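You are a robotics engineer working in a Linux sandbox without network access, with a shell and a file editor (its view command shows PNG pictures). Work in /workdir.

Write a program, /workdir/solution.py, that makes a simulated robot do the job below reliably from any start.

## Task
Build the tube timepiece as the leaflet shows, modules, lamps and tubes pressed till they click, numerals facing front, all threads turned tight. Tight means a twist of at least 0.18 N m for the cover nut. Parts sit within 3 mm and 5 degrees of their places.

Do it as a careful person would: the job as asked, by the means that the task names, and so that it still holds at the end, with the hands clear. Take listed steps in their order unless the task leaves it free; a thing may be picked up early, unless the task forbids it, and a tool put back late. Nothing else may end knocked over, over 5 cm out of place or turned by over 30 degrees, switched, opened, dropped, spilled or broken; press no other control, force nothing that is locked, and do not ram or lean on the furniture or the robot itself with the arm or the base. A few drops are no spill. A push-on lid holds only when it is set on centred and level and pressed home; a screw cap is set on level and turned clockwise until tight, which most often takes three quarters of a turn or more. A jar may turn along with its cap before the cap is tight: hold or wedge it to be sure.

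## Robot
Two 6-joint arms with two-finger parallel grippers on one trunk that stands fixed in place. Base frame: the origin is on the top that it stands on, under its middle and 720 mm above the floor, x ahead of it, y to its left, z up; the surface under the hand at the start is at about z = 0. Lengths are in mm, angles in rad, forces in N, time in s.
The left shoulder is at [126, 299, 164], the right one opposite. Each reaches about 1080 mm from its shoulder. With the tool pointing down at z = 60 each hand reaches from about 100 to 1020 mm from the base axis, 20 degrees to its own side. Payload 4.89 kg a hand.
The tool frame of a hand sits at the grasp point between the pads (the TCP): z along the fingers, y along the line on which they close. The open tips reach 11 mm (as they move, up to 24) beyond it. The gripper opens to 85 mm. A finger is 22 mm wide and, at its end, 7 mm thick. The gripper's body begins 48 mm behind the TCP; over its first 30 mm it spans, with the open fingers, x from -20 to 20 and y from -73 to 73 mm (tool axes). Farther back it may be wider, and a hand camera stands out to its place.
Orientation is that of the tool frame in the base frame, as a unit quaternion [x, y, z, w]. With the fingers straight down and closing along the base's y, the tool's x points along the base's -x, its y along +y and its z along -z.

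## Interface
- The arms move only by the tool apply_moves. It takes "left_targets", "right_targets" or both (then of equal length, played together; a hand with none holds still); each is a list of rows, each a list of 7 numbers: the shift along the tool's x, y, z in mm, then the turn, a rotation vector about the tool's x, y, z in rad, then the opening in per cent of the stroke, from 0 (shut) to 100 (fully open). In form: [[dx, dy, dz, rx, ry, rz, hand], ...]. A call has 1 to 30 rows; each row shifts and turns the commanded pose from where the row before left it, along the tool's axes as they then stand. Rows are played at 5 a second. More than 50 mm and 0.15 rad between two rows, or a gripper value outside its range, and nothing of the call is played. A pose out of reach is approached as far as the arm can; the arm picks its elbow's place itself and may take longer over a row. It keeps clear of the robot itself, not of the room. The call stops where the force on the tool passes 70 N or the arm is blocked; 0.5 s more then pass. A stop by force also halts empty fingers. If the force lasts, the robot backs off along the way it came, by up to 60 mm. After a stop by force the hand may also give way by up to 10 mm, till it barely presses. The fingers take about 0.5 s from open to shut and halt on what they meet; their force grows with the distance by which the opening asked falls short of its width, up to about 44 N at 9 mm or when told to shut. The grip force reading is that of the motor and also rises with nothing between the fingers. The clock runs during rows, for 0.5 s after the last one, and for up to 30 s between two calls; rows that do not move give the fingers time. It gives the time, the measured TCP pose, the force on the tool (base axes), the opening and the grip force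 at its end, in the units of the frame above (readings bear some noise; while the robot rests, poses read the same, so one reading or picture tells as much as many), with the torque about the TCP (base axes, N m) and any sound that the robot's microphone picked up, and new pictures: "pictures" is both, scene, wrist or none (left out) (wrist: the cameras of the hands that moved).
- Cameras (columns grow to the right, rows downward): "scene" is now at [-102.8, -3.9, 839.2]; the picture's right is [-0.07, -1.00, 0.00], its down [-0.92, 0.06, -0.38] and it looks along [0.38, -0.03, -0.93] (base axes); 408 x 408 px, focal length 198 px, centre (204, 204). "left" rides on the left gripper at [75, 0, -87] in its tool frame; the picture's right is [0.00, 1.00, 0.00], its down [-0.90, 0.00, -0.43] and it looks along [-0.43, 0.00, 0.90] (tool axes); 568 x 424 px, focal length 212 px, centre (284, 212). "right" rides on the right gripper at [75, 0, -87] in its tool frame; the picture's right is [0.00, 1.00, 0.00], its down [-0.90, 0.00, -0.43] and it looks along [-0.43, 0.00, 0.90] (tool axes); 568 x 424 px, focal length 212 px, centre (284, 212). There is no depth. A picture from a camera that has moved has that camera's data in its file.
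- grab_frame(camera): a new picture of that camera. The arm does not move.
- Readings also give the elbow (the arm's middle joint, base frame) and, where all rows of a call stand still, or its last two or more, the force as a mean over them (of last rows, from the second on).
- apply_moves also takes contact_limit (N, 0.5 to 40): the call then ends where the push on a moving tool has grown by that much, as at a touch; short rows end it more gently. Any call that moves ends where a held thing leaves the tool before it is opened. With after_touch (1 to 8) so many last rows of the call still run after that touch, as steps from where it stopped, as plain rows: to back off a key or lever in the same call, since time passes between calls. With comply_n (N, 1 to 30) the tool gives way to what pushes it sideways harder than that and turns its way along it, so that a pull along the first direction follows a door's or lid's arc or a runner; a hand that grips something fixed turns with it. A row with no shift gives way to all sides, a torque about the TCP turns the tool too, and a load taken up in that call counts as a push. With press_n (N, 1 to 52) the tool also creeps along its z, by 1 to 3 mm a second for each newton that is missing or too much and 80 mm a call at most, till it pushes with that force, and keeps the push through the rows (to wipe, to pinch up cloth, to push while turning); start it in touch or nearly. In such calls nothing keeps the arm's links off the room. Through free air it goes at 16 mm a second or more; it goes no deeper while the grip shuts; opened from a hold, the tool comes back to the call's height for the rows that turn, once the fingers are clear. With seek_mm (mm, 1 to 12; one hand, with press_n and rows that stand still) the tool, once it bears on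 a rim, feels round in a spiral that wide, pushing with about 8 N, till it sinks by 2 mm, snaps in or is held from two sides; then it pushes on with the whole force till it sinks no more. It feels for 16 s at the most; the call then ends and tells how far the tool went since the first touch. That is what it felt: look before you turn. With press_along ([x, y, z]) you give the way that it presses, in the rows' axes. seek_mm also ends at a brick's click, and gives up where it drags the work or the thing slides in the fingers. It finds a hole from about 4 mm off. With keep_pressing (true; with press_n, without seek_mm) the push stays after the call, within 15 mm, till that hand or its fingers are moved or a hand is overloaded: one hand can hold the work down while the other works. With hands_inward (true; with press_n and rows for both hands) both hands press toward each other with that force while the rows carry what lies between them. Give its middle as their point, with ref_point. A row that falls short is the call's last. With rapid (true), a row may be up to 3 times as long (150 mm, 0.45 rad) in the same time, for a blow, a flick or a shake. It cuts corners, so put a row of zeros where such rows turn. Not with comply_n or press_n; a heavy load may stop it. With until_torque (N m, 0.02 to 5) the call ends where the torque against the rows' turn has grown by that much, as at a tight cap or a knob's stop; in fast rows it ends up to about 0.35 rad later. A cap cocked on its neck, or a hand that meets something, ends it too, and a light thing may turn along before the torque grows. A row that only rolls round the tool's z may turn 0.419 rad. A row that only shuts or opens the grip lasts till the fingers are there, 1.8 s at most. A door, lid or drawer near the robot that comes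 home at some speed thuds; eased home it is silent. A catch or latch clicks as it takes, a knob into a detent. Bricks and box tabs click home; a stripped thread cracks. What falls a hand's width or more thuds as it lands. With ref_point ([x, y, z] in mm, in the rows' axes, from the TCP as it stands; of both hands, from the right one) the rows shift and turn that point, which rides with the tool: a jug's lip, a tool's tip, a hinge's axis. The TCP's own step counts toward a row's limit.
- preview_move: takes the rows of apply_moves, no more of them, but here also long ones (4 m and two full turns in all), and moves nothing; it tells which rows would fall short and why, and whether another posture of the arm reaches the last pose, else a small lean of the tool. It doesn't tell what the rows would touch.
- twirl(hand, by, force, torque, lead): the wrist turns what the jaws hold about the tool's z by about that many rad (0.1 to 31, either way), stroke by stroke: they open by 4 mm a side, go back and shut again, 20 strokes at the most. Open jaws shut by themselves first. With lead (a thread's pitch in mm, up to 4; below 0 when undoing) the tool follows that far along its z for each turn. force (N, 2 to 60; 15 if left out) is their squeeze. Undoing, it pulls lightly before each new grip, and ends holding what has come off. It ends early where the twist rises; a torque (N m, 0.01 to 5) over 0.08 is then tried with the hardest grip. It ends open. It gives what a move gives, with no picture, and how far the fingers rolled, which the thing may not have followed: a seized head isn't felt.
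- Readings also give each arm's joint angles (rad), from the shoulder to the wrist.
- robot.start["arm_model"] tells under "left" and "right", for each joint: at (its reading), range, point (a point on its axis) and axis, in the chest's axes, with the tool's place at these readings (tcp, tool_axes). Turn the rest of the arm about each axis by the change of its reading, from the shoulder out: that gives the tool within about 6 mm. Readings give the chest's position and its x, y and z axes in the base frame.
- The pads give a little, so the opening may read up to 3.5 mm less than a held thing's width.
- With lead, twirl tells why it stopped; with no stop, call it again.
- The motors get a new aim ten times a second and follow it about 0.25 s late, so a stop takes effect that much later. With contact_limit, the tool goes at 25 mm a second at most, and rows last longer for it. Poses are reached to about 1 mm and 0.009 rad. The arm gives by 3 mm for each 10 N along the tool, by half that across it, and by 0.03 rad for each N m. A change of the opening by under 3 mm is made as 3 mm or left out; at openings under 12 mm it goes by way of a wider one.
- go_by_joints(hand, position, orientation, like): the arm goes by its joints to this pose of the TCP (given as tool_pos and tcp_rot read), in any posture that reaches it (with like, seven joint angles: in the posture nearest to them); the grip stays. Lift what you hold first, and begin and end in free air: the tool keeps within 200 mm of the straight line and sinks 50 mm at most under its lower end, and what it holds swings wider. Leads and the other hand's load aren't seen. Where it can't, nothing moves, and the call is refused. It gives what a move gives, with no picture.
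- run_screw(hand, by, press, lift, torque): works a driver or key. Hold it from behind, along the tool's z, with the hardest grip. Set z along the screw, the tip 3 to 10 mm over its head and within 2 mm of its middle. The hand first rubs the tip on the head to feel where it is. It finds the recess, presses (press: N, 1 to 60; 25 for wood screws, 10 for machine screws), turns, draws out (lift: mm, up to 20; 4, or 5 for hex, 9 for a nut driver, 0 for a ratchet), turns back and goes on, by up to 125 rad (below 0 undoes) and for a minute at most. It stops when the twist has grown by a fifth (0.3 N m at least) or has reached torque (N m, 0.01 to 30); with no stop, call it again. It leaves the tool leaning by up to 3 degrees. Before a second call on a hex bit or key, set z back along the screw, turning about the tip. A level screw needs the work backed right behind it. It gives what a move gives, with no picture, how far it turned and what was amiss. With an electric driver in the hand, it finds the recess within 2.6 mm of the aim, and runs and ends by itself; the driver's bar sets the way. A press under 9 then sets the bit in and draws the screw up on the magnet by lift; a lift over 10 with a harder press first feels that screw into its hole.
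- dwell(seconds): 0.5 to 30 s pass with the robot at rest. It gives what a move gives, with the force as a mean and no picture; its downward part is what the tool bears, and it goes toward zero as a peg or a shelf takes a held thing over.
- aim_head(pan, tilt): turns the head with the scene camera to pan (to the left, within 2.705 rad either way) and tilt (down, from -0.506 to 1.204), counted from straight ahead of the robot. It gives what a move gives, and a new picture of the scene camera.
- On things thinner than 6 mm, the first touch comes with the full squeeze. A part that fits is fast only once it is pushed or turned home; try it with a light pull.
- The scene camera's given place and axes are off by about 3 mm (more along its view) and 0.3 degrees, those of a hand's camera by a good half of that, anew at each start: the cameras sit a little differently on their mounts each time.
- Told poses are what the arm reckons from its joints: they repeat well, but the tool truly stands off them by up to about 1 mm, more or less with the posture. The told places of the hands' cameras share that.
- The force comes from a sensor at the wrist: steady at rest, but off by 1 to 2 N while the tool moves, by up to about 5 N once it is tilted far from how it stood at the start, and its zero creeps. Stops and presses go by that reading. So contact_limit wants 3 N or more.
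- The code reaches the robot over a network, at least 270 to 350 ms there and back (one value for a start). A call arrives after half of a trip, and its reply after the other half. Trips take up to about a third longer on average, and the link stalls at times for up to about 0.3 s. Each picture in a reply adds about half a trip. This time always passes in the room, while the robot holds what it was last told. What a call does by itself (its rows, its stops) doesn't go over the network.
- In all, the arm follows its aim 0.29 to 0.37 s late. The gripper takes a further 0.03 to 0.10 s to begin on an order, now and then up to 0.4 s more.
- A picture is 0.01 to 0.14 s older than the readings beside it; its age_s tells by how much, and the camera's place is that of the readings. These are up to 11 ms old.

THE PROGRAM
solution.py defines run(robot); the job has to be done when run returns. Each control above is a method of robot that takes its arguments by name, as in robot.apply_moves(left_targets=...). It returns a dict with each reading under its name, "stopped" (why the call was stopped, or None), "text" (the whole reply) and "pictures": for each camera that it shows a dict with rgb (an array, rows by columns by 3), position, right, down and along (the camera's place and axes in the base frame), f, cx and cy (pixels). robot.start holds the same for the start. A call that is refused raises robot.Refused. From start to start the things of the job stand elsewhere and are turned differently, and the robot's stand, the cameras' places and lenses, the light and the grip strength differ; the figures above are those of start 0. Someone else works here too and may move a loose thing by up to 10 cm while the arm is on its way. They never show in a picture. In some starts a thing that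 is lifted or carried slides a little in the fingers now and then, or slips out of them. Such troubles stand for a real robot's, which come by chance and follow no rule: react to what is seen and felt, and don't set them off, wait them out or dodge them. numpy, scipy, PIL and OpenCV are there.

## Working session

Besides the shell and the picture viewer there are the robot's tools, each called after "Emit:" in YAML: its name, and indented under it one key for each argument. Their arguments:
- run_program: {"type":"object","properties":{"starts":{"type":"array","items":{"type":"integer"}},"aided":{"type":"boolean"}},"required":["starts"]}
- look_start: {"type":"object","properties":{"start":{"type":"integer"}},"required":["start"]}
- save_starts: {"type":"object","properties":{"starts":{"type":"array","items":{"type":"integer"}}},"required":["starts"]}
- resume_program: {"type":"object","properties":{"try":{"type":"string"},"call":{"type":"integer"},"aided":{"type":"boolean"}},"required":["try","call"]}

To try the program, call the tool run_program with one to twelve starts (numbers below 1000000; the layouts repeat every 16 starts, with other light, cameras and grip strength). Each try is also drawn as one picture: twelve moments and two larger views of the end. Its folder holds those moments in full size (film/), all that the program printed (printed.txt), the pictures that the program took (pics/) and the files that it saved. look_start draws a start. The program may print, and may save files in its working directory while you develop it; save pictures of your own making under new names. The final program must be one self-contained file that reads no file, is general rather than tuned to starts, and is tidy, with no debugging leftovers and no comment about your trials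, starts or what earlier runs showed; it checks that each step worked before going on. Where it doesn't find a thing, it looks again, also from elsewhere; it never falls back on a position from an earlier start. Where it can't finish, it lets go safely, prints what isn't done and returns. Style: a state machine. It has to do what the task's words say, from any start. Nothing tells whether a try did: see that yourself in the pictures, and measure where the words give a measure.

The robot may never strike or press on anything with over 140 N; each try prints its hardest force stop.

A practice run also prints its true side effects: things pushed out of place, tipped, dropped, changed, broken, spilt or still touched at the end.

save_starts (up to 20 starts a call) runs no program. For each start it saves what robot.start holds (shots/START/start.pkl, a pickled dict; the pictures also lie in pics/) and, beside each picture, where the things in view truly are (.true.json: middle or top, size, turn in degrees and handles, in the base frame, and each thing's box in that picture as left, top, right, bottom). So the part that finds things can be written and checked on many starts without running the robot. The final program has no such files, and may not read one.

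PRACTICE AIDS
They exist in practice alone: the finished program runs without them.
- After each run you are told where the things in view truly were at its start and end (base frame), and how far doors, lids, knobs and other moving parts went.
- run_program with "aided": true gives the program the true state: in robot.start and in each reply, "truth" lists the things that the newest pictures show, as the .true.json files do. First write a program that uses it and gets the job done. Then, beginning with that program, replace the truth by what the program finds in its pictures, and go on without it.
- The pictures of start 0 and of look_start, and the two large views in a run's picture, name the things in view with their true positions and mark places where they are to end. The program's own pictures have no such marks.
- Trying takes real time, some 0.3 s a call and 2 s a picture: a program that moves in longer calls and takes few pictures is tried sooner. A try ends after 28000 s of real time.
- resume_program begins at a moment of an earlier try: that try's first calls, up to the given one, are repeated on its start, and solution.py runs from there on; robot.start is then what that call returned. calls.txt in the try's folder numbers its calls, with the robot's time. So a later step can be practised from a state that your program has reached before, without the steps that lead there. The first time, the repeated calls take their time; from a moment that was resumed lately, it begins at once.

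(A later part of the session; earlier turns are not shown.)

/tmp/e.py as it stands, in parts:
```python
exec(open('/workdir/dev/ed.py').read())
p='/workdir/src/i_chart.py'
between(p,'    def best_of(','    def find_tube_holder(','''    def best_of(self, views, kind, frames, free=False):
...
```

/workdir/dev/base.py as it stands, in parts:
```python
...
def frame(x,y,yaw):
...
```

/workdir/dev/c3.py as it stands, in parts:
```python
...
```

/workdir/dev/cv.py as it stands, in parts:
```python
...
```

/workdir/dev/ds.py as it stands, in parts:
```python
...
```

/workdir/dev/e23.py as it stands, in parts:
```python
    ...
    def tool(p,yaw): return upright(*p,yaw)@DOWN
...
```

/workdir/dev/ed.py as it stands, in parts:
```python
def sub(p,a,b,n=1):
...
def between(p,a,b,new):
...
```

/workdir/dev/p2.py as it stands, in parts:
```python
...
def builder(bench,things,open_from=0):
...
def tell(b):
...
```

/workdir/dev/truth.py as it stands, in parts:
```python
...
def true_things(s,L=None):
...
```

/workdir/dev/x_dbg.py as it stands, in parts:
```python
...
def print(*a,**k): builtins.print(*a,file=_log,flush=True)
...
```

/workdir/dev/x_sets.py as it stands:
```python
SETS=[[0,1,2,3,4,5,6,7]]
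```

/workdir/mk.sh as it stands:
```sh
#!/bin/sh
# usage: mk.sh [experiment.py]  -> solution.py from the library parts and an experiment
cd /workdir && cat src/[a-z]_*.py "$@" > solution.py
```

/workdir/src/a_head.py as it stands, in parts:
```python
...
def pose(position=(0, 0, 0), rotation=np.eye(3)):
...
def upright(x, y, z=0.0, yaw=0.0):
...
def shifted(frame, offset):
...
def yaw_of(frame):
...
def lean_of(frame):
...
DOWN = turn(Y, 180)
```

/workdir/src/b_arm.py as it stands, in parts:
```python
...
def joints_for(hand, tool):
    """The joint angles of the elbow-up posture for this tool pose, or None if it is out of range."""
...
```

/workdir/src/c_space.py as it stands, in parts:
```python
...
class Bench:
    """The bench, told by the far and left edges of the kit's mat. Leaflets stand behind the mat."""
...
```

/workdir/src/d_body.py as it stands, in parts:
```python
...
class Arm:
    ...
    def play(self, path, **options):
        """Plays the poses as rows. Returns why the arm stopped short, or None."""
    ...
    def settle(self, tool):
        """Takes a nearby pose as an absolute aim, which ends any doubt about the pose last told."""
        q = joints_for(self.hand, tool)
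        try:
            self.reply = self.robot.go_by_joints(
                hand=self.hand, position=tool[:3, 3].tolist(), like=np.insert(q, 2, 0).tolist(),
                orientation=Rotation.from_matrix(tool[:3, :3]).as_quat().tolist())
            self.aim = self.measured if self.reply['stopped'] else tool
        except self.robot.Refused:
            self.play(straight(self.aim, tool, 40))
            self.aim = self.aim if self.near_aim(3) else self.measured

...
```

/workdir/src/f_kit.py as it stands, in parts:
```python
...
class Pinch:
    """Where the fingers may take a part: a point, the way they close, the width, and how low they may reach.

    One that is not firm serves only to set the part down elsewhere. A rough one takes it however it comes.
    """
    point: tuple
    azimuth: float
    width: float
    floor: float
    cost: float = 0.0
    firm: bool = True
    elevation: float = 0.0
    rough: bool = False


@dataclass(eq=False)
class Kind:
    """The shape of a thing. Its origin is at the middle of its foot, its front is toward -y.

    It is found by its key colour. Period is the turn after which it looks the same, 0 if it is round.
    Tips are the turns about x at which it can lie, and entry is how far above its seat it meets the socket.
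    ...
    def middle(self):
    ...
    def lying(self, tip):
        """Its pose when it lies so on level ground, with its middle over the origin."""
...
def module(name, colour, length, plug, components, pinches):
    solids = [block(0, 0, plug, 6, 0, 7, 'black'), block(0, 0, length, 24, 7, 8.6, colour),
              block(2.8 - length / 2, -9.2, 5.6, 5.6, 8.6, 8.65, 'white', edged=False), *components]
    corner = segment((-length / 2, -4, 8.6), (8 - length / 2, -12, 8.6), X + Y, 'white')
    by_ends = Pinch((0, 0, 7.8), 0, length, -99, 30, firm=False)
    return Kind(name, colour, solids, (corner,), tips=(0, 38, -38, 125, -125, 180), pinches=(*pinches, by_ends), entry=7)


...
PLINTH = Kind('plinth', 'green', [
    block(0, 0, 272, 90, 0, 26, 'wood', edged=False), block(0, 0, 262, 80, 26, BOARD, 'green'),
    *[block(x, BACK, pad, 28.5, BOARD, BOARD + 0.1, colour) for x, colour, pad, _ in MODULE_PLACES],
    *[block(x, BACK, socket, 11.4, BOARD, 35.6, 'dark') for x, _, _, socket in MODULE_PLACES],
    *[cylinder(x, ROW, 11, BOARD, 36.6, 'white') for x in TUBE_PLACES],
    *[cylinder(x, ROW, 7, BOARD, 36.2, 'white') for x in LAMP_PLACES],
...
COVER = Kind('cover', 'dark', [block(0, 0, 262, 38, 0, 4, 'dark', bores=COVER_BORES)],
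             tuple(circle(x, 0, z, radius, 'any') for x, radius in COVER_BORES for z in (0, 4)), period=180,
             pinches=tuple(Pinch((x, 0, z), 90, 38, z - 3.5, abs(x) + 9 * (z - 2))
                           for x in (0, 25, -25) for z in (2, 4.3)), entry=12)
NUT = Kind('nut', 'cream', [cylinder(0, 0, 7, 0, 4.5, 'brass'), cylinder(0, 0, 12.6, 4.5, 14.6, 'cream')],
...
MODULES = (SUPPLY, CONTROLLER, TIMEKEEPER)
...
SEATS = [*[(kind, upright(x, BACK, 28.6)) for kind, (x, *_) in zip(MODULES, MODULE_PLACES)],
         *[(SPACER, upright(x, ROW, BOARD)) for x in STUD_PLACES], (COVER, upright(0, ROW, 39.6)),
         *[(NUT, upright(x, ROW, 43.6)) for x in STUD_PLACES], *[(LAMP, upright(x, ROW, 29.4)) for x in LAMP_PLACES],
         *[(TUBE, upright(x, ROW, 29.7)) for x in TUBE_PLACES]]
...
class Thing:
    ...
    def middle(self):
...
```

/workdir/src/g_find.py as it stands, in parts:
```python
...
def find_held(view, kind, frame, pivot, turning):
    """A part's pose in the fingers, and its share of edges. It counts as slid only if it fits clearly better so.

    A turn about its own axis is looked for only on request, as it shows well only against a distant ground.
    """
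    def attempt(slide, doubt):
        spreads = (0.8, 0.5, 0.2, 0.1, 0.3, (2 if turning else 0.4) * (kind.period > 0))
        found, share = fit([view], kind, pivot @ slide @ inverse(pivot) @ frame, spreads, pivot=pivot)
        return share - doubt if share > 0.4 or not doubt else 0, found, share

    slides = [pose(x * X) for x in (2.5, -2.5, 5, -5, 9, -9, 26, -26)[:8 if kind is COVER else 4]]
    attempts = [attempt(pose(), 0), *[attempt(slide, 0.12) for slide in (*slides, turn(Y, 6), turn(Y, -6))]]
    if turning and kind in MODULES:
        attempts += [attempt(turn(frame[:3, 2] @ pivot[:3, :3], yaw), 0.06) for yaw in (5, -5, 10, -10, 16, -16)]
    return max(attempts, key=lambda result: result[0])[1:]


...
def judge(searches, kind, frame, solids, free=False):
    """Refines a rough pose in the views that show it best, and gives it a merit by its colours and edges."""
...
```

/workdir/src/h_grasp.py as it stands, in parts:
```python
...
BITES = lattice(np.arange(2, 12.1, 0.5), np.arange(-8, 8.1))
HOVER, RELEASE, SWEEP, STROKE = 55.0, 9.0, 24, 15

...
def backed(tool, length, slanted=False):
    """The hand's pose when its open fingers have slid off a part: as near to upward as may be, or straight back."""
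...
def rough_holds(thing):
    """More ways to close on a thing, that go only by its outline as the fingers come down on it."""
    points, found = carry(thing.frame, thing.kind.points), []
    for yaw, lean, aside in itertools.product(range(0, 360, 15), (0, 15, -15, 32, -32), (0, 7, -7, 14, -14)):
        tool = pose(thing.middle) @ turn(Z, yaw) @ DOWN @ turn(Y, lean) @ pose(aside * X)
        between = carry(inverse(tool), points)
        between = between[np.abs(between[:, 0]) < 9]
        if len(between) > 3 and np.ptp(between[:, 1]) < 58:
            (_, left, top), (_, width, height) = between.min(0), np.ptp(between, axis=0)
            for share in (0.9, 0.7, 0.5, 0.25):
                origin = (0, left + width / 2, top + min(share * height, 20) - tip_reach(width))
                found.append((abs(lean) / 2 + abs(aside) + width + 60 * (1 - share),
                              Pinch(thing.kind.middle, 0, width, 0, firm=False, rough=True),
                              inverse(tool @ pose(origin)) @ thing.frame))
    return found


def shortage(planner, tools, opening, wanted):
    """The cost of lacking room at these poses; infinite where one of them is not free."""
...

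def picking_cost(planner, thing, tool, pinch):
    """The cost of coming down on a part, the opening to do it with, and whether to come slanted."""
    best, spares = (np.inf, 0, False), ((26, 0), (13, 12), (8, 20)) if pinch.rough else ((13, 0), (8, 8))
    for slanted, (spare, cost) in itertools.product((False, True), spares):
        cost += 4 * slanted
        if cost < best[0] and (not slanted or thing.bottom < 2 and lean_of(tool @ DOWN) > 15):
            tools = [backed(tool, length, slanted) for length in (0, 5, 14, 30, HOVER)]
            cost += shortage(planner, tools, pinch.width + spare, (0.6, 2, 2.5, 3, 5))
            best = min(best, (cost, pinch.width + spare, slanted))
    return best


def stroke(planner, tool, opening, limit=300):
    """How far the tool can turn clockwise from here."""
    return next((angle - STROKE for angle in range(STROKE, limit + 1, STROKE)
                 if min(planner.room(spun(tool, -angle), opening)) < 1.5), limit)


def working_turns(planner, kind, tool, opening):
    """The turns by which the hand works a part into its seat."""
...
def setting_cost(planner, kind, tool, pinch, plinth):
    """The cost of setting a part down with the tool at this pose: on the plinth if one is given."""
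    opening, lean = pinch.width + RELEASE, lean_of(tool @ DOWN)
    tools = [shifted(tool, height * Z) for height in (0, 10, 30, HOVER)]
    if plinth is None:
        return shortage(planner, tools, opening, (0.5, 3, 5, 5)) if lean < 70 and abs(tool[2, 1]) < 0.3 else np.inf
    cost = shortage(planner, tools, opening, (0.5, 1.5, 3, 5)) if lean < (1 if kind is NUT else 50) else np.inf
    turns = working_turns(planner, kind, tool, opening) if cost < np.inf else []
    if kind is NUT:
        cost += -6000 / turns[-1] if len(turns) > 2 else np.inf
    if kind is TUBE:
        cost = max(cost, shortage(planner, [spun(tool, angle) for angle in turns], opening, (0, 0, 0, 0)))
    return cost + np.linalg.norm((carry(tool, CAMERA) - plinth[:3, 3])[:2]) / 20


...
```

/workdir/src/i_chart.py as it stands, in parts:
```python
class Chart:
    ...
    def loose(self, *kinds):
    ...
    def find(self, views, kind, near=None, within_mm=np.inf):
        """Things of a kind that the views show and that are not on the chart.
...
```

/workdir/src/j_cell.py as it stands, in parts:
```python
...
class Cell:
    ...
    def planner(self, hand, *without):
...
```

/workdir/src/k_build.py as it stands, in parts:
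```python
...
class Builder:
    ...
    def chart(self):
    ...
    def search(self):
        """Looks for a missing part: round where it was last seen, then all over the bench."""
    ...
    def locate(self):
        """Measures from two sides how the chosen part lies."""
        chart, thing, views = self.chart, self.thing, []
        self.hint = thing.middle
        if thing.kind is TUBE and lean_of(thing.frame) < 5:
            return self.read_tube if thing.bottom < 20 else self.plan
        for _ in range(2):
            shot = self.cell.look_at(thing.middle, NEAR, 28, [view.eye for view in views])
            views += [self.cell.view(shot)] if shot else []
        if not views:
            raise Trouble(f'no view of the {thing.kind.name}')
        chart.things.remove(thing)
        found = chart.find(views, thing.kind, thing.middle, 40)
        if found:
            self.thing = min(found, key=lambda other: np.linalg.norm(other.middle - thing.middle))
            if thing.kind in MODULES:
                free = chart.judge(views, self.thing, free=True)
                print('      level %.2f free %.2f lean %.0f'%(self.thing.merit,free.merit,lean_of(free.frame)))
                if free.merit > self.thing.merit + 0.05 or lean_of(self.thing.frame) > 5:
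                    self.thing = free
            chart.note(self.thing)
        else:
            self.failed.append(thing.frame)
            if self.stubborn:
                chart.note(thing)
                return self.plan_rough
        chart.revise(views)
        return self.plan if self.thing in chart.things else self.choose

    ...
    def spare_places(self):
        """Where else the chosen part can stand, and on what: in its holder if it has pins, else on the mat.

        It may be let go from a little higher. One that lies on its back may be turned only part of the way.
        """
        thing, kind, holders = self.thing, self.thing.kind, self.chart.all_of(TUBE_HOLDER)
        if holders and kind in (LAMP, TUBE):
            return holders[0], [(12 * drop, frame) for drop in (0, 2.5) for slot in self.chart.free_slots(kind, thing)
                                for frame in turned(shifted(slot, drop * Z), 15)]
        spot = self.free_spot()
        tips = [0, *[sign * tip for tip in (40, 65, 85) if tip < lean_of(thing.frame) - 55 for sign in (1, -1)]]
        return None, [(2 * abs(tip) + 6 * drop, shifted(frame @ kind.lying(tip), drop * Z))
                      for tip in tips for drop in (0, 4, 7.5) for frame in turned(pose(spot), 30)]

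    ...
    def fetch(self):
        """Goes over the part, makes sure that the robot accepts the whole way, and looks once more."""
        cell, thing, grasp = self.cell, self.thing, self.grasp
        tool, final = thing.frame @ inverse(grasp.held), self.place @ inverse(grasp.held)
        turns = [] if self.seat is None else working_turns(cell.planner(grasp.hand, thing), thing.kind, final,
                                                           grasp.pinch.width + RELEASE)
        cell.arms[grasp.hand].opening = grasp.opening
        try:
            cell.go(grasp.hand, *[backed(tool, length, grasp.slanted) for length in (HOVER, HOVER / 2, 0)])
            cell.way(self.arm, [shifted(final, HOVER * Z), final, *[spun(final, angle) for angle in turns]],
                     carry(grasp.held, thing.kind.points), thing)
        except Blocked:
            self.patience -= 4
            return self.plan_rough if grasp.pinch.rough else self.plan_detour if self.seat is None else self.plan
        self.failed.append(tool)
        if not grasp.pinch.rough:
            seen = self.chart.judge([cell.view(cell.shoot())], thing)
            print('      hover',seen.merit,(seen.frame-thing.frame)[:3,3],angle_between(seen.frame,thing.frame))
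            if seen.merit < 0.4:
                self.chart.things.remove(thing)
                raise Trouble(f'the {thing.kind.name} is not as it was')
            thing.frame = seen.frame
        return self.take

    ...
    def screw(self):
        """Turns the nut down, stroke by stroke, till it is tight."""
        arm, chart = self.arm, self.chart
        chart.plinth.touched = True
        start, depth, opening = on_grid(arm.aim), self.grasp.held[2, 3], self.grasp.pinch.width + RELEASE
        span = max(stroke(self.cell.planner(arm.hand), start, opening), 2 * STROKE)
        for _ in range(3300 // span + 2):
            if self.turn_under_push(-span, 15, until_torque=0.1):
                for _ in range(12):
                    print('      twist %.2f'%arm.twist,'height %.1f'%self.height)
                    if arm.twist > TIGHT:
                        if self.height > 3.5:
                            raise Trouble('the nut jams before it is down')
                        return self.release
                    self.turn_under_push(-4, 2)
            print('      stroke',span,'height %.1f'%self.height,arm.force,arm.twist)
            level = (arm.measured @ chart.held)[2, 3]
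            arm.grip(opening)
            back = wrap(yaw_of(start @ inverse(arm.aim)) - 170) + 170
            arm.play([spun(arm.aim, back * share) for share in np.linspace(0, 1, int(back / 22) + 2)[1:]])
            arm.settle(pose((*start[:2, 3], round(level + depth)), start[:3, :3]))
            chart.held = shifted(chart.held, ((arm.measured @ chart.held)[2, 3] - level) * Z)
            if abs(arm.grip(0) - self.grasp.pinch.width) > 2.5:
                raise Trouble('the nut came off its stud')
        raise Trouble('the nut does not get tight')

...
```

```bash
cd /workdir; sed -i "s#p='/workdir/src/i_chart.py'#p='src/i_chart.py'#" /tmp/e.py; cat >> /tmp/e.py <<'E'
p='src/d_body.py'
between(p,'        q = joints_for(self.hand, tool)\n        try:','            self.aim = self.measured if','''        q = joints_for(self.hand, tool)
        like = np.insert(self.joints if q is None else q, 2, 0).tolist()
        try:
            self.reply = self.robot.go_by_joints(hand=self.hand, position=tool[:3, 3].tolist(), like=like,
                                                 orientation=Rotation.from_matrix(tool[:3, :3]).as_quat().tolist())
''')
p='src/f_kit.py'
sub(p,'''    One that is not firm serves only to set the part down elsewhere. A rough one takes it however it comes.
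''','''    One that is not firm serves only to set the part down elsewhere. A rough one takes it however it comes.
    To let go, the fingers open by the play.
''')
sub(p,'''    rough: bool = False

''','''    rough: bool = False
    play: float = 9.0

    @property
    def release(self):
        return self.width + self.play

''')
sub(p,"tips=(0, 38, -38, 125, -125, 180)","tips=(0, 35, -35, 113, -113, 180)")
sub(p,'''pinches=tuple(Pinch((x, 0, z), 90, 38, z - 3.5, abs(x) + 9 * (z - 2))
                           for x in (0, 25, -25) for z in (2, 4.3)), entry=12)''','''pinches=tuple(Pinch((x, 0, z), 90, 38, floor, abs(x) + cost, play=5) for x in (0, 25, -25)
                           for z, floor, cost in ((2, -7, 0), (2, -1.5, 35), (4.3, 0.8, 55))), entry=12)''')
p='src/h_grasp.py'
sub(p,"HOVER, RELEASE, SWEEP, STROKE = 55.0, 9.0, 24, 15","HOVER, SWEEP, STROKE = 55.0, 24, 15")
sub(p,"pinch.width + RELEASE","pinch.release")
sub(p,"(0, 7, -7, 14, -14)","(0, 4, -4, 8, -8)")
between(p,'def picking_cost(','def stroke(','''def picking_cost(planner, thing, tool, pinch):
    """The cost of coming down on a part, the opening to do it with, and whether to come slanted.

    On the way to a module's components the fingers have to stay on their side of its board.
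    """
    best, spares = (np.inf, 0, False), ((26, 0), (13, 12), (8, 20)) if pinch.rough else ((13, 0), (8, 8))
    for slanted, (spare, cost) in itertools.product((False, True), spares):
        ways = np.array([backed(tool, 1, slanted)[:3, 3] - tool[:3, 3], -tool[:3, 2]])
        if thing.kind in MODULES and pinch.firm and (ways @ thing.frame[:3, 2]).min() < 0.1:
            continue
        cost += 4 * slanted
        if cost < best[0] and (not slanted or thing.bottom < 2 and lean_of(tool @ DOWN) > 15):
            tools = [backed(tool, length, slanted) for length in (0, 5, 14, 30, HOVER)]
            cost += shortage(planner, tools, pinch.width + spare, (0.6, 2, 2.5, 3, 5))
            best = min(best, (cost, pinch.width + spare, slanted))
    return best


''')
p='src/k_build.py'
sub(p,'''working_turns(cell.planner(grasp.hand, thing), thing.kind, final,
                                                           grasp.pinch.width + RELEASE)''','''working_turns(cell.planner(grasp.hand, thing), thing.kind, final,
                                                           grasp.pinch.release)''')
sub(p,"self.grasp.pinch.width + RELEASE","self.grasp.pinch.release",0)
sub(p,"for tip in (40, 65, 85) if","for tip in (35, 65, 113) if")
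sub(p,'''        found = chart.find(views, thing.kind, thing.middle, 40)
''','''        found = chart.find(views, thing.kind, thing.middle, 40)
        if not found and (again := chart.judge(views, thing, free=lean_of(thing.frame) > 5)).merit > 0.65:
            found = [again]
''')
p='src/g_find.py'
sub(p,'''    slides = [pose(x * X) for x in (2.5, -2.5, 5, -5, 9, -9, 26, -26)[:8 if kind is COVER else 4]]
''','''    slides = [pose(x * X) for x in (2.5, -2.5, 5, -5)]
    if kind is COVER:
        slides += [pose(shift) for shift in (9 * X, -9 * X, 26 * X, -26 * X, 2.5 * Z, 4.5 * Z, 6.5 * Z)]
''')
E
python3 /tmp/e.py;  python3 dev/cv.py | grep "64\|65\|68\|71\|74\|55"; cat dev/p2.py | head -40
```

```text
047_start49 ([365.0, -26.0, 9.0], 3) 0.49/52/t12 0.69/7/t0 0.85/1/t4 0.66/7/t0 2.5s
047_start50 ([338.0, 289.0, 15.0], 1) 0.74/2/t0 0.75/1/t0 0.74/1/t0 0.74/1/t0 1.5s
047_start55 ([309.0, 41.0, 18.0], 62) - - - - 4.7s
047_start60 ([234.0, 57.0, 2.0], 0) 0.80/1/t0 0.68/2/t0 0.78/1/t0 0.82/1/t0 1.7s
047_start62 ([375.0, 69.0, 14.0], 0) 0.74/1/t0 0.83/1/t1 0.74/1/t0 0.59/16/t15 2.0s
048_start64 ([350.0, 74.0, 18.0], 7) 0.45/59/t13 0.63/17/t0 0.81/1/t7 0.55/18/t24 2.7s
048_start65 ([283.0, 4.0, 28.0], 11) 0.61/4/t11 0.83/2/t11 0.67/2/t11 0.52/29/t4 2.4s
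048_start68 ([289.0, 23.0, 32.0], 8) 0.64/3/t7 0.82/1/t7 0.89/2/t7 0.67/1/t8 3.2s
048_start70 ([274.0, 45.0, 2.0], 180) 0.81/0/t0 0.78/0/t0 0.74/75/t1 0.80/0/t0 1.7s
048_start71 ([234.0, 54.0, 38.0], 21) - 0.66/1/t22 0.72/2/t22 - 2.6s
048_start73 ([324.0, -37.0, 2.0], 0) 0.72/2/t0 0.86/1/t0 0.87/1/t0 0.71/1/t0 1.7s
048_start74 ([218.0, 242.0, 43.0], 12) 0.75/1/t14 0.57/1/t14 0.80/1/t11 - 2.6s
exec(open('/workdir/dev/c3.py').read())
import time
class FakeArm:
    def __init__(s,h): s.hand=h; s.joints=PARKED; s.aim=forward(h,PARKED)[0]; s.opening=40
def builder(bench,things,open_from=0):
    b=object.__new__(Builder); c=b.cell=object.__new__(Cell); c.arms={h:FakeArm(h) for h in HANDS}; c.arm=c.arms['right']; c.parked={'left'}; c.shunned=[]
    c.chart=Chart(bench); c.chart.floor=0; c.chart.things=things; b.open=list(range(open_from,16)); b.failed=[]; b.grasp=None; b.patience=300; b.setbacks=0
    return b
def tell(b):
    t0=time.time(); th=b.thing; st=b.plan
    try:
        while st!=b.fetch: st=st()
    except Trouble as e: return str(e)
    G=b.grasp; T=th.frame@inverse(G.held); S=b.place@inverse(G.held); P=b.cell.planner(G.hand,th)
    r=P.route(backed(T,HOVER,G.slanted),shifted(S,HOVER*Z),G.opening,carry(G.held,th.kind.points))
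    return 'SL '*G.slanted+'%s seat %s cost %.0f lean %.0f/%.0f tip %.0f z %.1f pinch %s bite %s own %.0f/%.0f route %s %.1fs'%(G.hand,b.seat,G.cost,lean_of(T@DOWN),lean_of(S@DOWN),lean_of(b.place),b.place[2,3],(G.pinch.point[2],G.pinch.floor),(carry(G.held,G.pinch.point)-(0,0,tip_reach(G.pinch.width))).round(1)[::2],P.room(T,G.opening)[0],P.room(S,G.opening)[0],r and len(r),time.time()-t0)
if __name__=='__main__':
  for s,kind,first in ((20,LAMP,9),(27,LAMP,8),(29,SPACER,4)):
    D=shots('040_start%d'%s); d=[d for d in D if not d['load']][-1]
    b=builder(Bench(*d['bench']),things_of(d),first)
    for th in b.chart.loose(kind):
        b.thing=th; print(s,th.kind.name,th.frame[:3,3],lean_of(th.frame).round(),tell(b))
```

```bash
cd /workdir; cat dev/p4.py | head -30; cat > dev/p5.py <<'E'
exec(open('/workdir/dev/p2.py').read().split("if __name__")[0])
import sys
def scene(s,first):
    T=true_things(s); pl=[t for t in T if t.kind is PLINTH][0]
    for kind,seat in SEATS[:first]:
        t=next(t for t in T if t.kind is kind and not t.seated); t.frame=pl.frame@seat; t.seated=True
    return builder(Bench(*BENCH[s]),T,first)
if sys.argv[1]=='c':
  for s in range(16):
    b=scene(s,5); b.thing=b.chart.loose(COVER)[0]; r=tell(b); print(s,r[:110],b.grasp.pinch.point[0])
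else:
  rng=np.random.default_rng(1)
  for s in (0,1,3,4,6,7,9):
    first=s%3
    for tip in (180,113,-113):
        b=scene(s,first); th=b.thing=b.chart.loose(SEATS[first][0])[0]
        th.frame=upright(rng.uniform(290,340),rng.uniform(-130,-60),0,rng.uniform(0,360))@th.kind.lying(tip)
        out=[]
        for k in range(4):
            r=tell(b)
            if 'no way' in r: out.append(r); break
            G=b.grasp; out.append('t%.0f:%s%s%s'%(lean_of(th.frame),'R'*G.pinch.rough,'SL'*r.startswith('SL'),re.search(r'lean \S+',r)[0][5:])+('' if G.pinch.firm else 'e')+' '+r.split()[-1])
            if b.seat is not None: break
            th.frame=shifted(b.place,0*Z); 
            if 50<lean_of(th.frame)<80:
                sign=np.sign(th.frame[2,1]); th.frame=upright(*th.middle[:2],0,yaw_of(th.frame))@th.kind.lying(35*sign)
            th.frame=shifted(th.frame,-th.bottom*Z)
        print(s,th.kind.name[:4],*out,sep=' | ')
E
python3 dev/p5.py c; python3 dev/p5.py m
```

```text
exec(open('/workdir/dev/p2.py').read().split("if __name__")[0])
for s in map(int,sys.argv[1:]):
    things=true_things(s); b=builder(Bench(*BENCH[s]),things)
    print('==',s)
    for _ in range(24):
        if not b.open: break
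        L=b.chart.loose(b.kind); th=b.thing=min(L,key=lambda t:t.middle[0]); r=tell(b)
        if 'no way' in r or b.seat is None or b.grasp.cost>65 or 'None' in r: print(' ',th.kind.name[:8],th.frame[:2,3].round(),r)
        if 'no way' in r: seat=b.open[0]; th.frame=b.chart.plinth.frame@SEATS[seat][1]
        else:
            th.frame=b.place; seat=b.seat
            if seat is None:
                if th.kind in SLOTS and lean_of(th.frame)<5: th.frame[2,3]=7
                else: th.frame=shifted(th.frame,-th.bottom*Z)
                continue
        th.seated=True; b.open.remove(seat)
0 right seat 5 cost 4 lean 0/0 tip 0 z 39.6 pinch (2, -7) bite [ 0. -9.] own 54/54 route 6 0.1s 0
1 right seat 5 cost 4 lean 0/0 tip 0 z 39.6 pinch (2, -7) bite [ 0. -9.] own 54/54 route 6 0.1s 0
2 right seat 5 cost 4 lean 0/0 tip 0 z 39.6 pinch (2, -7) bite [ 0. -9.] own 54/54 route 16 0.1s 0
3 right seat 5 cost 4 lean 0/0 tip 0 z 39.6 pinch (2, -7) bite [ 0. -9.] own 54/54 route 21 0.2s 0
4 right seat 5 cost 4 lean 0/0 tip 0 z 39.6 pinch (2, -7) bite [ 0. -9.] own 54/54 route 6 0.1s 0
5 right seat 5 cost 4 lean 0/0 tip 0 z 39.6 pinch (2, -7) bite [ 0. -9.] own 54/14 route 12 0.1s 0
6 right seat 5 cost 4 lean 0/0 tip 0 z 39.6 pinch (2, -7) bite [ 0. -9.] own 54/50 route 5 0.1s 0
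7 right seat 5 cost 4 lean 0/0 tip 0 z 39.6 pinch (2, -7) bite [ 0. -9.] own 54/54 route 19 0.2s 0
8 right seat 5 cost 4 lean 0/0 tip 0 z 39.6 pinch (2, -7) bite [ 0. -9.] own 54/38 route 5 0.1s 0
9 right seat 5 cost 4 lean 0/0 tip 0 z 39.6 pinch (2, -7) bite [ 0. -9.] own 54/34 route 7 0.1s 0
10 left seat 5 cost 35 lean 6/6 tip 0 z 39.6 pinch (2, -7) bite [ 0. -8.] own 21/6 route 13 0.2s 0
11 right seat 5 cost 4 lean 0/0 tip 0 z 39.6 pinch (2, -7) bite [ 0. -9.] own 54/18 route 24 0.2s 0
12 right seat 5 cost 13 lean 0/0 tip 0 z 39.6 pinch (2, -7) bite [ 0. -9.] own 54/8 route 28 0.2s 0
13 right seat 5 cost 4 lean 0/0 tip 0 z 39.6 pinch (2, -7) bite [ 0. -9.] own 54/54 route 5 0.1s 0
14 right seat 5 cost 4 lean 0/0 tip 0 z 39.6 pinch (2, -7) bite [ 0. -9.] own 54/54 route 21 0.2s 0
15 right seat 5 cost 4 lean 0/0 tip 0 z 39.6 pinch (2, -7) bite [ 0. -9.] own 54/43 route 24 0.2s 0
0 | supp | t180:42/25e 1.4s | t113:55/23e 1.6s | t35:36/1 0.1s
0 | supp | t113:20/58e 1.7s | t35:36/1 0.1s
0 | supp | t113:R0/0e 37.7s | t113:55/23e 1.6s | t35:36/1 0.1s
1 | cont | t180:R0/0e 36.8s | t180:42/25e 1.7s | t113:55/23e 1.6s | t35:36/1 0.1s
1 | cont | t113:36/42e 1.5s | t35:36/1 0.1s
1 | cont | t113:R0/0e 36.4s | t113:36/42e 1.8s | t35:36/1 0.1s
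3 | supp | t180:48/67e 1.7s | t35:36/1 0.1s
3 | supp | t113:R0/0e 36.1s | t113:55/23e 2.2s | t35:36/1 0.1s
3 | supp | t113:55/23e 1.7s | t35:36/1 0.1s
4 | cont | t180:42/25e 1.7s | t113:20/58e 1.6s | t35:36/1 0.0s
4 | cont | t113:20/58e 1.4s | t35:36/1 0.1s
4 | cont | t113:36/42e 1.5s | t35:36/1 0.0s
6 | supp | t180:62/5e 1.0s | t113:55/23e 1.8s | t35:36/1 0.1s
6 | supp | t113:20/58e 1.4s | t35:36/1 0.1s
6 | supp | t113:R0/0e 35.5s | t113:55/23e 1.7s | t35:36/1 0.1s
7 | cont | t180:0/67e 1.4s | t113:12/66e 1.4s | t35:36/1 0.1s
7 | cont | t113:R0/0e 34.6s | t113:55/23e 1.8s | t35:36/1 0.0s
7 | cont | t113:12/66e 1.3s | t35:36/1 0.1s
9 | supp | t180:48/19e 1.5s | t113:36/42e 1.7s | t35:36/1 0.0s
9 | supp | t113:55/23e 1.9s | t35:36/1 0.2s
9 | supp | t113:36/42e 1.6s | t35:36/1 0.1s
```

```bash
cd /workdir; echo 'SETS=[[0,1,2,3,4,5]]' > dev/x_sets.py; ./mk.sh dev/x_dbg.py dev/x_drop.py dev/x_sets.py; python3 -c "import ast;ast.parse(open('solution.py').read())"; mkdir -p bak/c11; cp src/* bak/c11/
```

```text
(no output)
```

Emit:
run_program:
  starts: [76,77,78,79,80,81,83,84,86,88]
  aided: true

```text
start 76: the program ran to its end; ended at 1420 s after 687 calls; force stops 0; side effects: none; picture: runs/049_start76/film.png
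truly, at the start (base frame, mm): clock plinth middle [147.0, 9.0, 26.0], turned -85.0 degrees; cover spacer middle [236.0, 187.0, 6.0], turned -174.0 degrees; cover spacer middle [225.0, -178.0, 6.0], turned 113.0 degrees; clock cover middle [369.0, 82.0, 14.0], turned -80.0 degrees; supply module middle [384.0, -365.0, 17.0], turned -88.0 degrees; controller module middle [381.0, -295.0, 16.0], turned -88.0 degrees; timekeeper module middle [398.0, -89.0, 9.0], turned 1.0 degrees; cover nut middle [290.0, -349.0, 8.0], turned 164.0 degrees; cover nut middle [220.0, -393.0, 8.0], turned 145.0 degrees; digit tube middle [266.0, 397.0, 39.0], turned -66.0 degrees; digit tube middle [313.0, 418.0, 39.0], turned -31.0 degrees; digit tube middle [286.0, 351.0, 39.0], turned -86.0 degrees; digit tube middle [334.0, 373.0, 39.0], turned -56.0 degrees; digit tube middle [307.0, 306.0, 39.0], turned -106.0 degrees; digit tube middle [354.0, 327.0, 39.0], turned -51.0 degrees; dot lamp middle [327.0, 260.0, 29.0], turned -66.0 degrees
truly, at the end (base frame, mm): clock plinth middle [148.0, 9.0, 26.0], turned -85.0 degrees; cover spacer middle [119.0, 127.0, 34.0], turned 66.0 degrees; clock cover middle [211.0, 48.0, 2.0], turned -84.0 degrees; supply module middle [165.0, 86.0, 39.0], turned -86.0 degrees; controller module middle [171.0, 11.0, 38.0], turned -85.0 degrees; timekeeper module middle [177.0, -58.0, 38.0], turned -85.0 degrees; cover nut middle [290.0, -349.0, 8.0], turned 164.0 degrees; cover nut middle [220.0, -393.0, 8.0], turned 145.0 degrees; digit tube middle [266.0, 397.0, 39.0], turned -66.0 degrees; digit tube middle [286.0, 351.0, 39.0], turned -86.0 degrees

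start 77: the program ran to its end; ended at 1060 s after 569 calls; force stops 0; side effects: none; picture: runs/049_start77/film.png
truly, at the start (base frame, mm): clock plinth middle [215.0, 108.0, 26.0], turned 76.0 degrees; cover spacer middle [368.0, -450.0, 6.0], turned 128.0 degrees; clock cover middle [367.0, 43.0, 14.0], turned -87.0 degrees; supply module middle [322.0, -306.0, 17.0], turned -98.0 degrees; controller module middle [332.0, -237.0, 16.0], turned -98.0 degrees; timekeeper module middle [343.0, -160.0, 16.0], turned -98.0 degrees; digit tube middle [334.0, 367.0, 39.0], turned -86.0 degrees; digit tube middle [386.0, 371.0, 39.0], turned -51.0 degrees; digit tube middle [338.0, 317.0, 39.0], turned -106.0 degrees; digit tube middle [389.0, 321.0, 39.0], turned -76.0 degrees; digit tube middle [341.0, 267.0, 39.0], turned -126.0 degrees; digit tube middle [393.0, 271.0, 39.0], turned -71.0 degrees; dot lamp middle [344.0, 218.0, 29.0], turned -86.0 degrees; dot lamp middle [396.0, 221.0, 29.0], turned -86.0 degrees; leaflet middle [550.0, -50.0, 133.0], turned -87.0 degrees; leaflet middle [541.0, 395.0, 133.0], turned 90.0 degrees
truly, at the end (base frame, mm): clock plinth middle [215.0, 108.0, 26.0], turned 76.0 degrees; cover spacer middle [263.0, 220.0, 34.0], turned -166.0 degrees; clock cover middle [233.0, 103.0, 42.0], turned 76.0 degrees; supply module middle [173.0, 42.0, 39.0], turned 76.0 degrees; controller module middle [191.0, 114.0, 38.0], turned 76.0 degrees; timekeeper module middle [209.0, 182.0, 38.0], turned 75.0 degrees

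start 78: the program ran to its end; ended at 1933 s after 920 calls; force stops 0; side effects: none; picture: runs/049_start78/film.png
truly, at the start (base frame, mm): clock plinth middle [195.0, 20.0, 26.0], turned -49.0 degrees; cover spacer middle [297.0, -150.0, 6.0], turned 85.0 degrees; cover spacer middle [279.0, -225.0, 6.0], turned -149.0 degrees; clock cover middle [375.0, 70.0, 14.0], turned -85.0 degrees; supply module middle [336.0, -449.0, 10.0], turned -116.0 degrees; controller module middle [405.0, -268.0, 16.0], turned -90.0 degrees; timekeeper module middle [385.0, -93.0, 9.0], turned -175.0 degrees; cover nut middle [344.0, -203.0, 8.0], turned -36.0 degrees; digit tube middle [284.0, 413.0, 39.0], turned -90.0 degrees; digit tube middle [336.0, 413.0, 39.0], turned -55.0 degrees; digit tube middle [284.0, 363.0, 39.0], turned -110.0 degrees; digit tube middle [336.0, 363.0, 39.0], turned -80.0 degrees; digit tube middle [284.0, 313.0, 39.0], turned -130.0 degrees; digit tube middle [336.0, 313.0, 39.0], turned -75.0 degrees; dot lamp middle [284.0, 263.0, 29.0], turned -90.0 degrees; dot lamp middle [336.0, 263.0, 29.0], turned -90.0 degrees
truly, at the end (base frame, mm): clock plinth middle [195.0, 20.0, 26.0], turned -49.0 degrees; cover spacer middle [260.0, -83.0, 34.0], turned -20.0 degrees; cover spacer middle [102.0, 99.0, 34.0], turned -156.0 degrees; clock cover middle [181.0, 7.0, 42.0], turned 131.0 degrees; supply module middle [271.0, -504.0, 10.0], turned -122.0 degrees; timekeeper module middle [259.0, -18.0, 38.0], turned -49.0 degrees; cover nut middle [344.0, -203.0, 8.0], turned -36.0 degrees; digit tube middle [284.0, 413.0, 39.0], turned -90.0 degrees; digit tube middle [336.0, 313.0, 39.0], turned -75.0 degrees;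 dot lamp middle [285.0, 263.0, 29.0], turned -90.0 degrees; dot lamp middle [336.0, 263.0, 29.0], turned -90.0 degrees

start 79: the program ran to its end; ended at 1629 s after 887 calls; force stops 0; side effects: none; picture: runs/049_start79/film.png
truly, at the start (base frame, mm): clock plinth middle [186.0, -70.0, 26.0], turned -74.0 degrees; clock cover middle [336.0, 17.0, 14.0], turned -80.0 degrees; controller module middle [331.0, -317.0, 16.0], turned -98.0 degrees; timekeeper module middle [341.0, -240.0, 16.0], turned -98.0 degrees; digit tube middle [282.0, 349.0, 39.0], turned -85.0 degrees; digit tube middle [257.0, 306.0, 39.0], turned -110.0 degrees; leaflet middle [508.0, -99.0, 133.0], turned -91.0 degrees; leaflet middle [491.0, 345.0, 133.0], turned 90.0 degrees; hood nut middle [675.0, 114.0, 125.0], turned 90.0 degrees; cover rest middle [336.0, 17.0, 6.0], turned -80.0 degrees; inlet hood middle [675.0, 180.0, 127.0], turned 90.0 degrees; fleece cassette middle [675.0, 180.0, 100.0], turned 90.0 degrees; new cassette middle [675.0, 180.0, 80.0], turned 90.0 degrees; clogged cassette middle [675.0, -45.0, 10.0], turned 90.0 degrees; hood nut middle [675.0, 246.0, 125.0], turned 90.0 degrees; carbon cassette middle [675.0, 180.0, 60.0], turned 90.0 degrees
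truly, at the end (base frame, mm): clock plinth middle [204.0, -70.0, 26.0], turned -60.0 degrees; cover spacer middle [249.0, -183.0, 34.0], turned 73.0 degrees; clock cover middle [188.0, -79.0, 42.0], turned -60.0 degrees; supply module middle [159.0, 138.0, 9.0], turned 63.0 degrees; controller module middle [225.0, -58.0, 38.0], turned -59.0 degrees; timekeeper module middle [261.0, -119.0, 38.0], turned -58.0 degrees; cover nut middle [143.0, -272.0, 8.0], turned -164.0 degrees

start 80: the program ran to its end; ended at 1061 s after 550 calls; force stops 0; side effects: none; picture: runs/049_start80/film.png
truly, at the start (base frame, mm): clock plinth middle [188.0, 87.0, 26.0], turned -124.0 degrees; cover spacer middle [312.0, -278.0, 6.0], turned 169.0 degrees; cover spacer middle [289.0, -324.0, 6.0], turned -17.0 degrees; clock cover middle [374.0, 40.0, 14.0], turned -92.0 degrees; controller module middle [405.0, -255.0, 16.0], turned -92.0 degrees; timekeeper module middle [408.0, -178.0, 16.0], turned -92.0 degrees; cover nut middle [310.0, -215.0, 8.0], turned 75.0 degrees; digit tube middle [307.0, 423.0, 39.0], turned -91.0 degrees; digit tube middle [359.0, 422.0, 39.0], turned -56.0 degrees; digit tube middle [306.0, 373.0, 39.0], turned -111.0 degrees; digit tube middle [358.0, 372.0, 39.0], turned -81.0 degrees; digit tube middle [305.0, 323.0, 39.0], turned -131.0 degrees; digit tube middle [357.0, 322.0, 39.0], turned -76.0 degrees; dot lamp middle [304.0, 273.0, 29.0], turned -91.0 degrees; dot lamp middle [356.0, 272.0, 29.0], turned -91.0 degrees; leaflet middle [539.0, -50.0, 133.0], turned -90.0 degrees
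truly, at the end (base frame, mm): clock plinth middle [189.0, 87.0, 26.0], turned -124.0 degrees; cover spacer middle [106.0, -2.0, 34.0], turned -150.0 degrees; clock cover middle [173.0, 98.0, 42.0], turned 56.0 degrees; supply module middle [251.0, 136.0, 39.0], turned -124.0 degrees; controller module middle [209.0, 74.0, 38.0], turned -124.0 degrees; timekeeper module middle [169.0, 16.0, 38.0], turned -124.0 degrees; cover nut middle [242.0, -156.0, 8.0], turned -41.0 degrees; cover nut middle [310.0, -215.0, 8.0], turned 75.0 degrees

start 81: the program ran to its end; ended at 1366 s after 750 calls; force stops 0; side effects: none; picture: runs/049_start81/film.png
truly, at the start (base frame, mm): clock plinth middle [186.0, -1.0, 26.0], turned 123.0 degrees; clock cover middle [402.0, -30.0, 14.0], turned -90.0 degrees; controller module middle [332.0, -283.0, 16.0], turned -88.0 degrees; timekeeper module middle [329.0, -205.0, 16.0], turned -88.0 degrees; digit tube middle [370.0, 250.0, 39.0], turned -55.0 degrees; dot lamp middle [339.0, 185.0, 29.0], turned -70.0 degrees; dot lamp middle [388.0, 203.0, 29.0], turned -70.0 degrees; leaflet middle [541.0, 345.0, 133.0], turned 90.0 degrees; leaflet middle [555.0, -100.0, 133.0], turned -88.0 degrees; hood nut middle [725.0, 246.0, 125.0], turned 90.0 degrees; inlet hood middle [725.0, 180.0, 127.0], turned 90.0 degrees; yellow scrap tray middle [725.0, 420.0, 13.0], turned 90.0 degrees; fleece cassette middle [725.0, 180.0, 100.0], turned 90.0 degrees; new cassette middle [725.0, 180.0, 80.0], turned 90.0 degrees; carbon cassette middle [725.0, 180.0, 60.0], turned 90.0 degrees; hood nut middle [725.0, 114.0, 125.0], turned 90.0 degrees
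truly, at the end (base frame, mm): clock plinth middle [184.0, 0.0, 26.0], turned 121.0 degrees; cover spacer middle [263.0, -92.0, 34.0], turned 104.0 degrees; cover spacer middle [137.0, 112.0, 34.0], turned -29.0 degrees; clock cover middle [200.0, 10.0, 42.0], turned 122.0 degrees; supply module middle [202.0, -76.0, 39.0], turned 121.0 degrees; controller module middle [163.0, -12.0, 38.0], turned 122.0 degrees; timekeeper module middle [127.0, 48.0, 38.0], turned 122.0 degrees; cover nut middle [276.0, -379.0, 8.0], turned -90.0 degrees; cover nut middle [195.0, -381.0, 8.0], turned -57.0 degrees; digit tube middle [322.0, 232.0, 39.0], turned -110.0 degrees; digit tube middle [370.0, 250.0, 39.0], turned -55.0 degrees; dot lamp middle [339.0, 185.0, 29.0], turned -70.0 degrees; dot lamp middle [388.0, 203.0, 29.0], turned -70.0 degrees

start 83: the program ran to its end; ended at 1126 s after 609 calls; force stops 0; side effects: none; picture: runs/049_start83/film.png
truly, at the start (base frame, mm): clock plinth middle [220.0, 118.0, 26.0], turned 112.0 degrees; cover spacer middle [263.0, -60.0, 6.0], turned -37.0 degrees; clock cover middle [384.0, 94.0, 14.0], turned -98.0 degrees; supply module middle [405.0, -288.0, 17.0], turned -90.0 degrees; controller module middle [405.0, -218.0, 16.0], turned -90.0 degrees; timekeeper module middle [405.0, -140.0, 16.0], turned -90.0 degrees; cover nut middle [268.0, -101.0, 8.0], turned -23.0 degrees; cover nut middle [351.0, -192.0, 8.0], turned 67.0 degrees; digit tube middle [294.0, 445.0, 39.0], turned -74.0 degrees; digit tube middle [343.0, 460.0, 39.0], turned -39.0 degrees; digit tube middle [308.0, 397.0, 39.0], turned -94.0 degrees; digit tube middle [358.0, 412.0, 39.0], turned -64.0 degrees; digit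 tube middle [322.0, 349.0, 39.0], turned -114.0 degrees; digit tube middle [372.0, 364.0, 39.0], turned -59.0 degrees; dot lamp middle [336.0, 302.0, 29.0], turned -74.0 degrees; dot lamp middle [386.0, 316.0, 29.0], turned -74.0 degrees
truly, at the end (base frame, mm): clock plinth middle [219.0, 118.0, 26.0], turned 112.0 degrees; cover spacer middle [191.0, 236.0, 34.0], turned -81.0 degrees; cover spacer middle [283.0, 15.0, 34.0], turned 174.0 degrees; clock cover middle [237.0, 126.0, 42.0], turned -68.0 degrees; supply module middle [226.0, 39.0, 39.0], turned 112.0 degrees; controller module middle [197.0, 109.0, 38.0], turned 113.0 degrees; timekeeper module middle [170.0, 174.0, 38.0], turned 112.0 degrees; cover nut middle [268.0, -101.0, 8.0], turned -23.0 degrees; digit tube middle [294.0, 445.0, 39.0], turned -74.0 degrees; digit tube middle [343.0, 460.0, 39.0], turned -39.0 degrees; digit tube middle [308.0, 397.0, 39.0], turned -94.0 degrees; digit tube middle [358.0, 412.0, 39.0], turned -64.0 degrees; digit tube middle [322.0, 349.0, 39.0], turned -114.0 degrees; digit tube middle [372.0, 364.0, 39.0], turned -59.0 degrees

start 84: the program ran to its end; ended at 1593 s after 942 calls; force stops 0; side effects: none; picture: runs/049_start84/film.png
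truly, at the start (base frame, mm): clock plinth middle [184.0, 4.0, 26.0], turned 60.0 degrees; clock cover middle [386.0, 38.0, 14.0], turned -96.0 degrees; supply module middle [404.0, -346.0, 17.0], turned -90.0 degrees; controller module middle [404.0, -276.0, 16.0], turned -90.0 degrees; timekeeper module middle [404.0, -198.0, 16.0], turned -90.0 degrees; digit tube middle [310.0, 377.0, 39.0], turned -112.0 degrees; digit tube middle [358.0, 358.0, 39.0], turned -77.0 degrees; digit tube middle [292.0, 331.0, 39.0], turned -132.0 degrees; digit tube middle [340.0, 312.0, 39.0], turned -102.0 degrees; digit tube middle [273.0, 284.0, 39.0], turned -152.0 degrees; digit tube middle [322.0, 265.0, 39.0], turned -97.0 degrees; dot lamp middle [255.0, 238.0, 29.0], turned -112.0 degrees; dot lamp middle [308.0, 186.0, 6.0], turned -100.0 degrees; leaflet middle [554.0, -49.0, 133.0], turned -94.0 degrees; leaflet middle [541.0, 395.0, 133.0], turned 90.0 degrees; cover rest middle [386.0, 38.0, 6.0], turned -96.0 degrees
truly, at the end (base frame, mm): clock plinth middle [183.0, 3.0, 26.0], turned 59.0 degrees; cover spacer middle [261.0, 96.0, 34.0], turned 72.0 degrees; clock cover middle [199.0, -7.0, 42.0], turned 59.0 degrees; supply module middle [124.0, -49.0, 39.0], turned 59.0 degrees; controller module middle [162.0, 15.0, 38.0], turned 60.0 degrees; timekeeper module middle [198.0, 76.0, 38.0], turned 59.0 degrees

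start 86: the program ran to its end; ended at 1158 s after 620 calls; force stops 0; side effects: none; picture: runs/049_start86/film.png
truly, at the start (base frame, mm): clock plinth middle [178.0, 46.0, 26.0], turned -105.0 degrees; clock cover middle [330.0, 38.0, 14.0], turned -95.0 degrees; supply module middle [354.0, -325.0, 17.0], turned -93.0 degrees; controller module middle [357.0, -255.0, 16.0], turned -93.0 degrees; timekeeper module middle [360.0, -177.0, 16.0], turned -93.0 degrees; cover nut middle [272.0, -222.0, 8.0], turned -80.0 degrees; digit tube middle [223.0, 408.0, 39.0], turned -90.0 degrees; digit tube middle [275.0, 408.0, 39.0], turned -55.0 degrees; digit tube middle [223.0, 358.0, 39.0], turned -110.0 degrees; digit tube middle [275.0, 358.0, 39.0], turned -80.0 degrees; digit tube middle [275.0, 308.0, 39.0], turned -75.0 degrees; dot lamp middle [275.0, 258.0, 29.0], turned -90.0 degrees; leaflet middle [494.0, -43.0, 133.0], turned -90.0 degrees; hood nut middle [675.0, 164.0, 125.0], turned 90.0 degrees; inlet hood middle [675.0, 230.0, 127.0], turned 90.0 degrees; cover rest middle [330.0, 38.0, 6.0], turned -95.0 degrees
truly, at the end (base frame, mm): clock plinth middle [179.0, 46.0, 26.0], turned -105.0 degrees; cover spacer middle [129.0, -65.0, 34.0], turned 120.0 degrees; clock cover middle [161.0, 50.0, 42.0], turned 75.0 degrees; supply module middle [222.0, 112.0, 39.0], turned -106.0 degrees; controller module middle [203.0, 40.0, 38.0], turned -106.0 degrees; timekeeper module middle [184.0, -28.0, 38.0], turned -105.0 degrees; cover nut middle [203.0, -191.0, 8.0], turned 1.0 degrees

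start 88: the program ran to its end; ended at 1146 s after 589 calls; force stops 0; side effects: none; picture: runs/049_start88/film.png
truly, at the start (base frame, mm): clock plinth middle [142.0, 33.0, 26.0], turned 102.0 degrees; clock cover middle [332.0, 13.0, 14.0], turned -87.0 degrees; supply module middle [355.0, -483.0, 13.0], turned -69.0 degrees; controller module middle [348.0, -360.0, 16.0], turned -86.0 degrees; timekeeper module middle [320.0, -234.0, 8.0], turned -134.0 degrees; cover nut middle [271.0, -322.0, 8.0], turned 87.0 degrees; digit tube middle [279.0, 373.0, 39.0], turned -85.0 degrees; digit tube middle [331.0, 378.0, 39.0], turned -50.0 degrees; digit tube middle [284.0, 323.0, 39.0], turned -105.0 degrees; digit tube middle [335.0, 328.0, 39.0], turned -75.0 degrees; digit tube middle [288.0, 273.0, 39.0], turned -125.0 degrees; digit tube middle [340.0, 278.0, 39.0], turned -70.0 degrees; dot lamp middle [293.0, 224.0, 29.0], turned -85.0 degrees; dot lamp middle [344.0, 228.0, 29.0], turned -85.0 degrees; leaflet middle [491.0, 345.0, 133.0], turned 90.0 degrees; leaflet middle [489.0, -100.0, 133.0], turned -90.0 degrees
truly, at the end (base frame, mm): clock plinth middle [141.0, 33.0, 26.0], turned 102.0 degrees; cover spacer middle [135.0, 154.0, 34.0], turned 87.0 degrees; clock cover middle [160.0, 37.0, 42.0], turned 102.0 degrees; supply module middle [133.0, -45.0, 39.0], turned 101.0 degrees; controller module middle [118.0, 28.0, 38.0], turned 102.0 degrees; timekeeper module middle [104.0, 97.0, 38.0], turned 101.0 degrees; digit tube middle [279.0, 373.0, 39.0], turned -85.0 degrees; digit tube middle [331.0, 378.0, 39.0], turned -50.0 degrees; digit tube middle [284.0, 323.0, 39.0], turned -105.0 degrees; digit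 tube middle [288.0, 273.0, 39.0], turned -125.0 degrees; digit tube middle [340.0, 278.0, 39.0], turned -70.0 degrees
```

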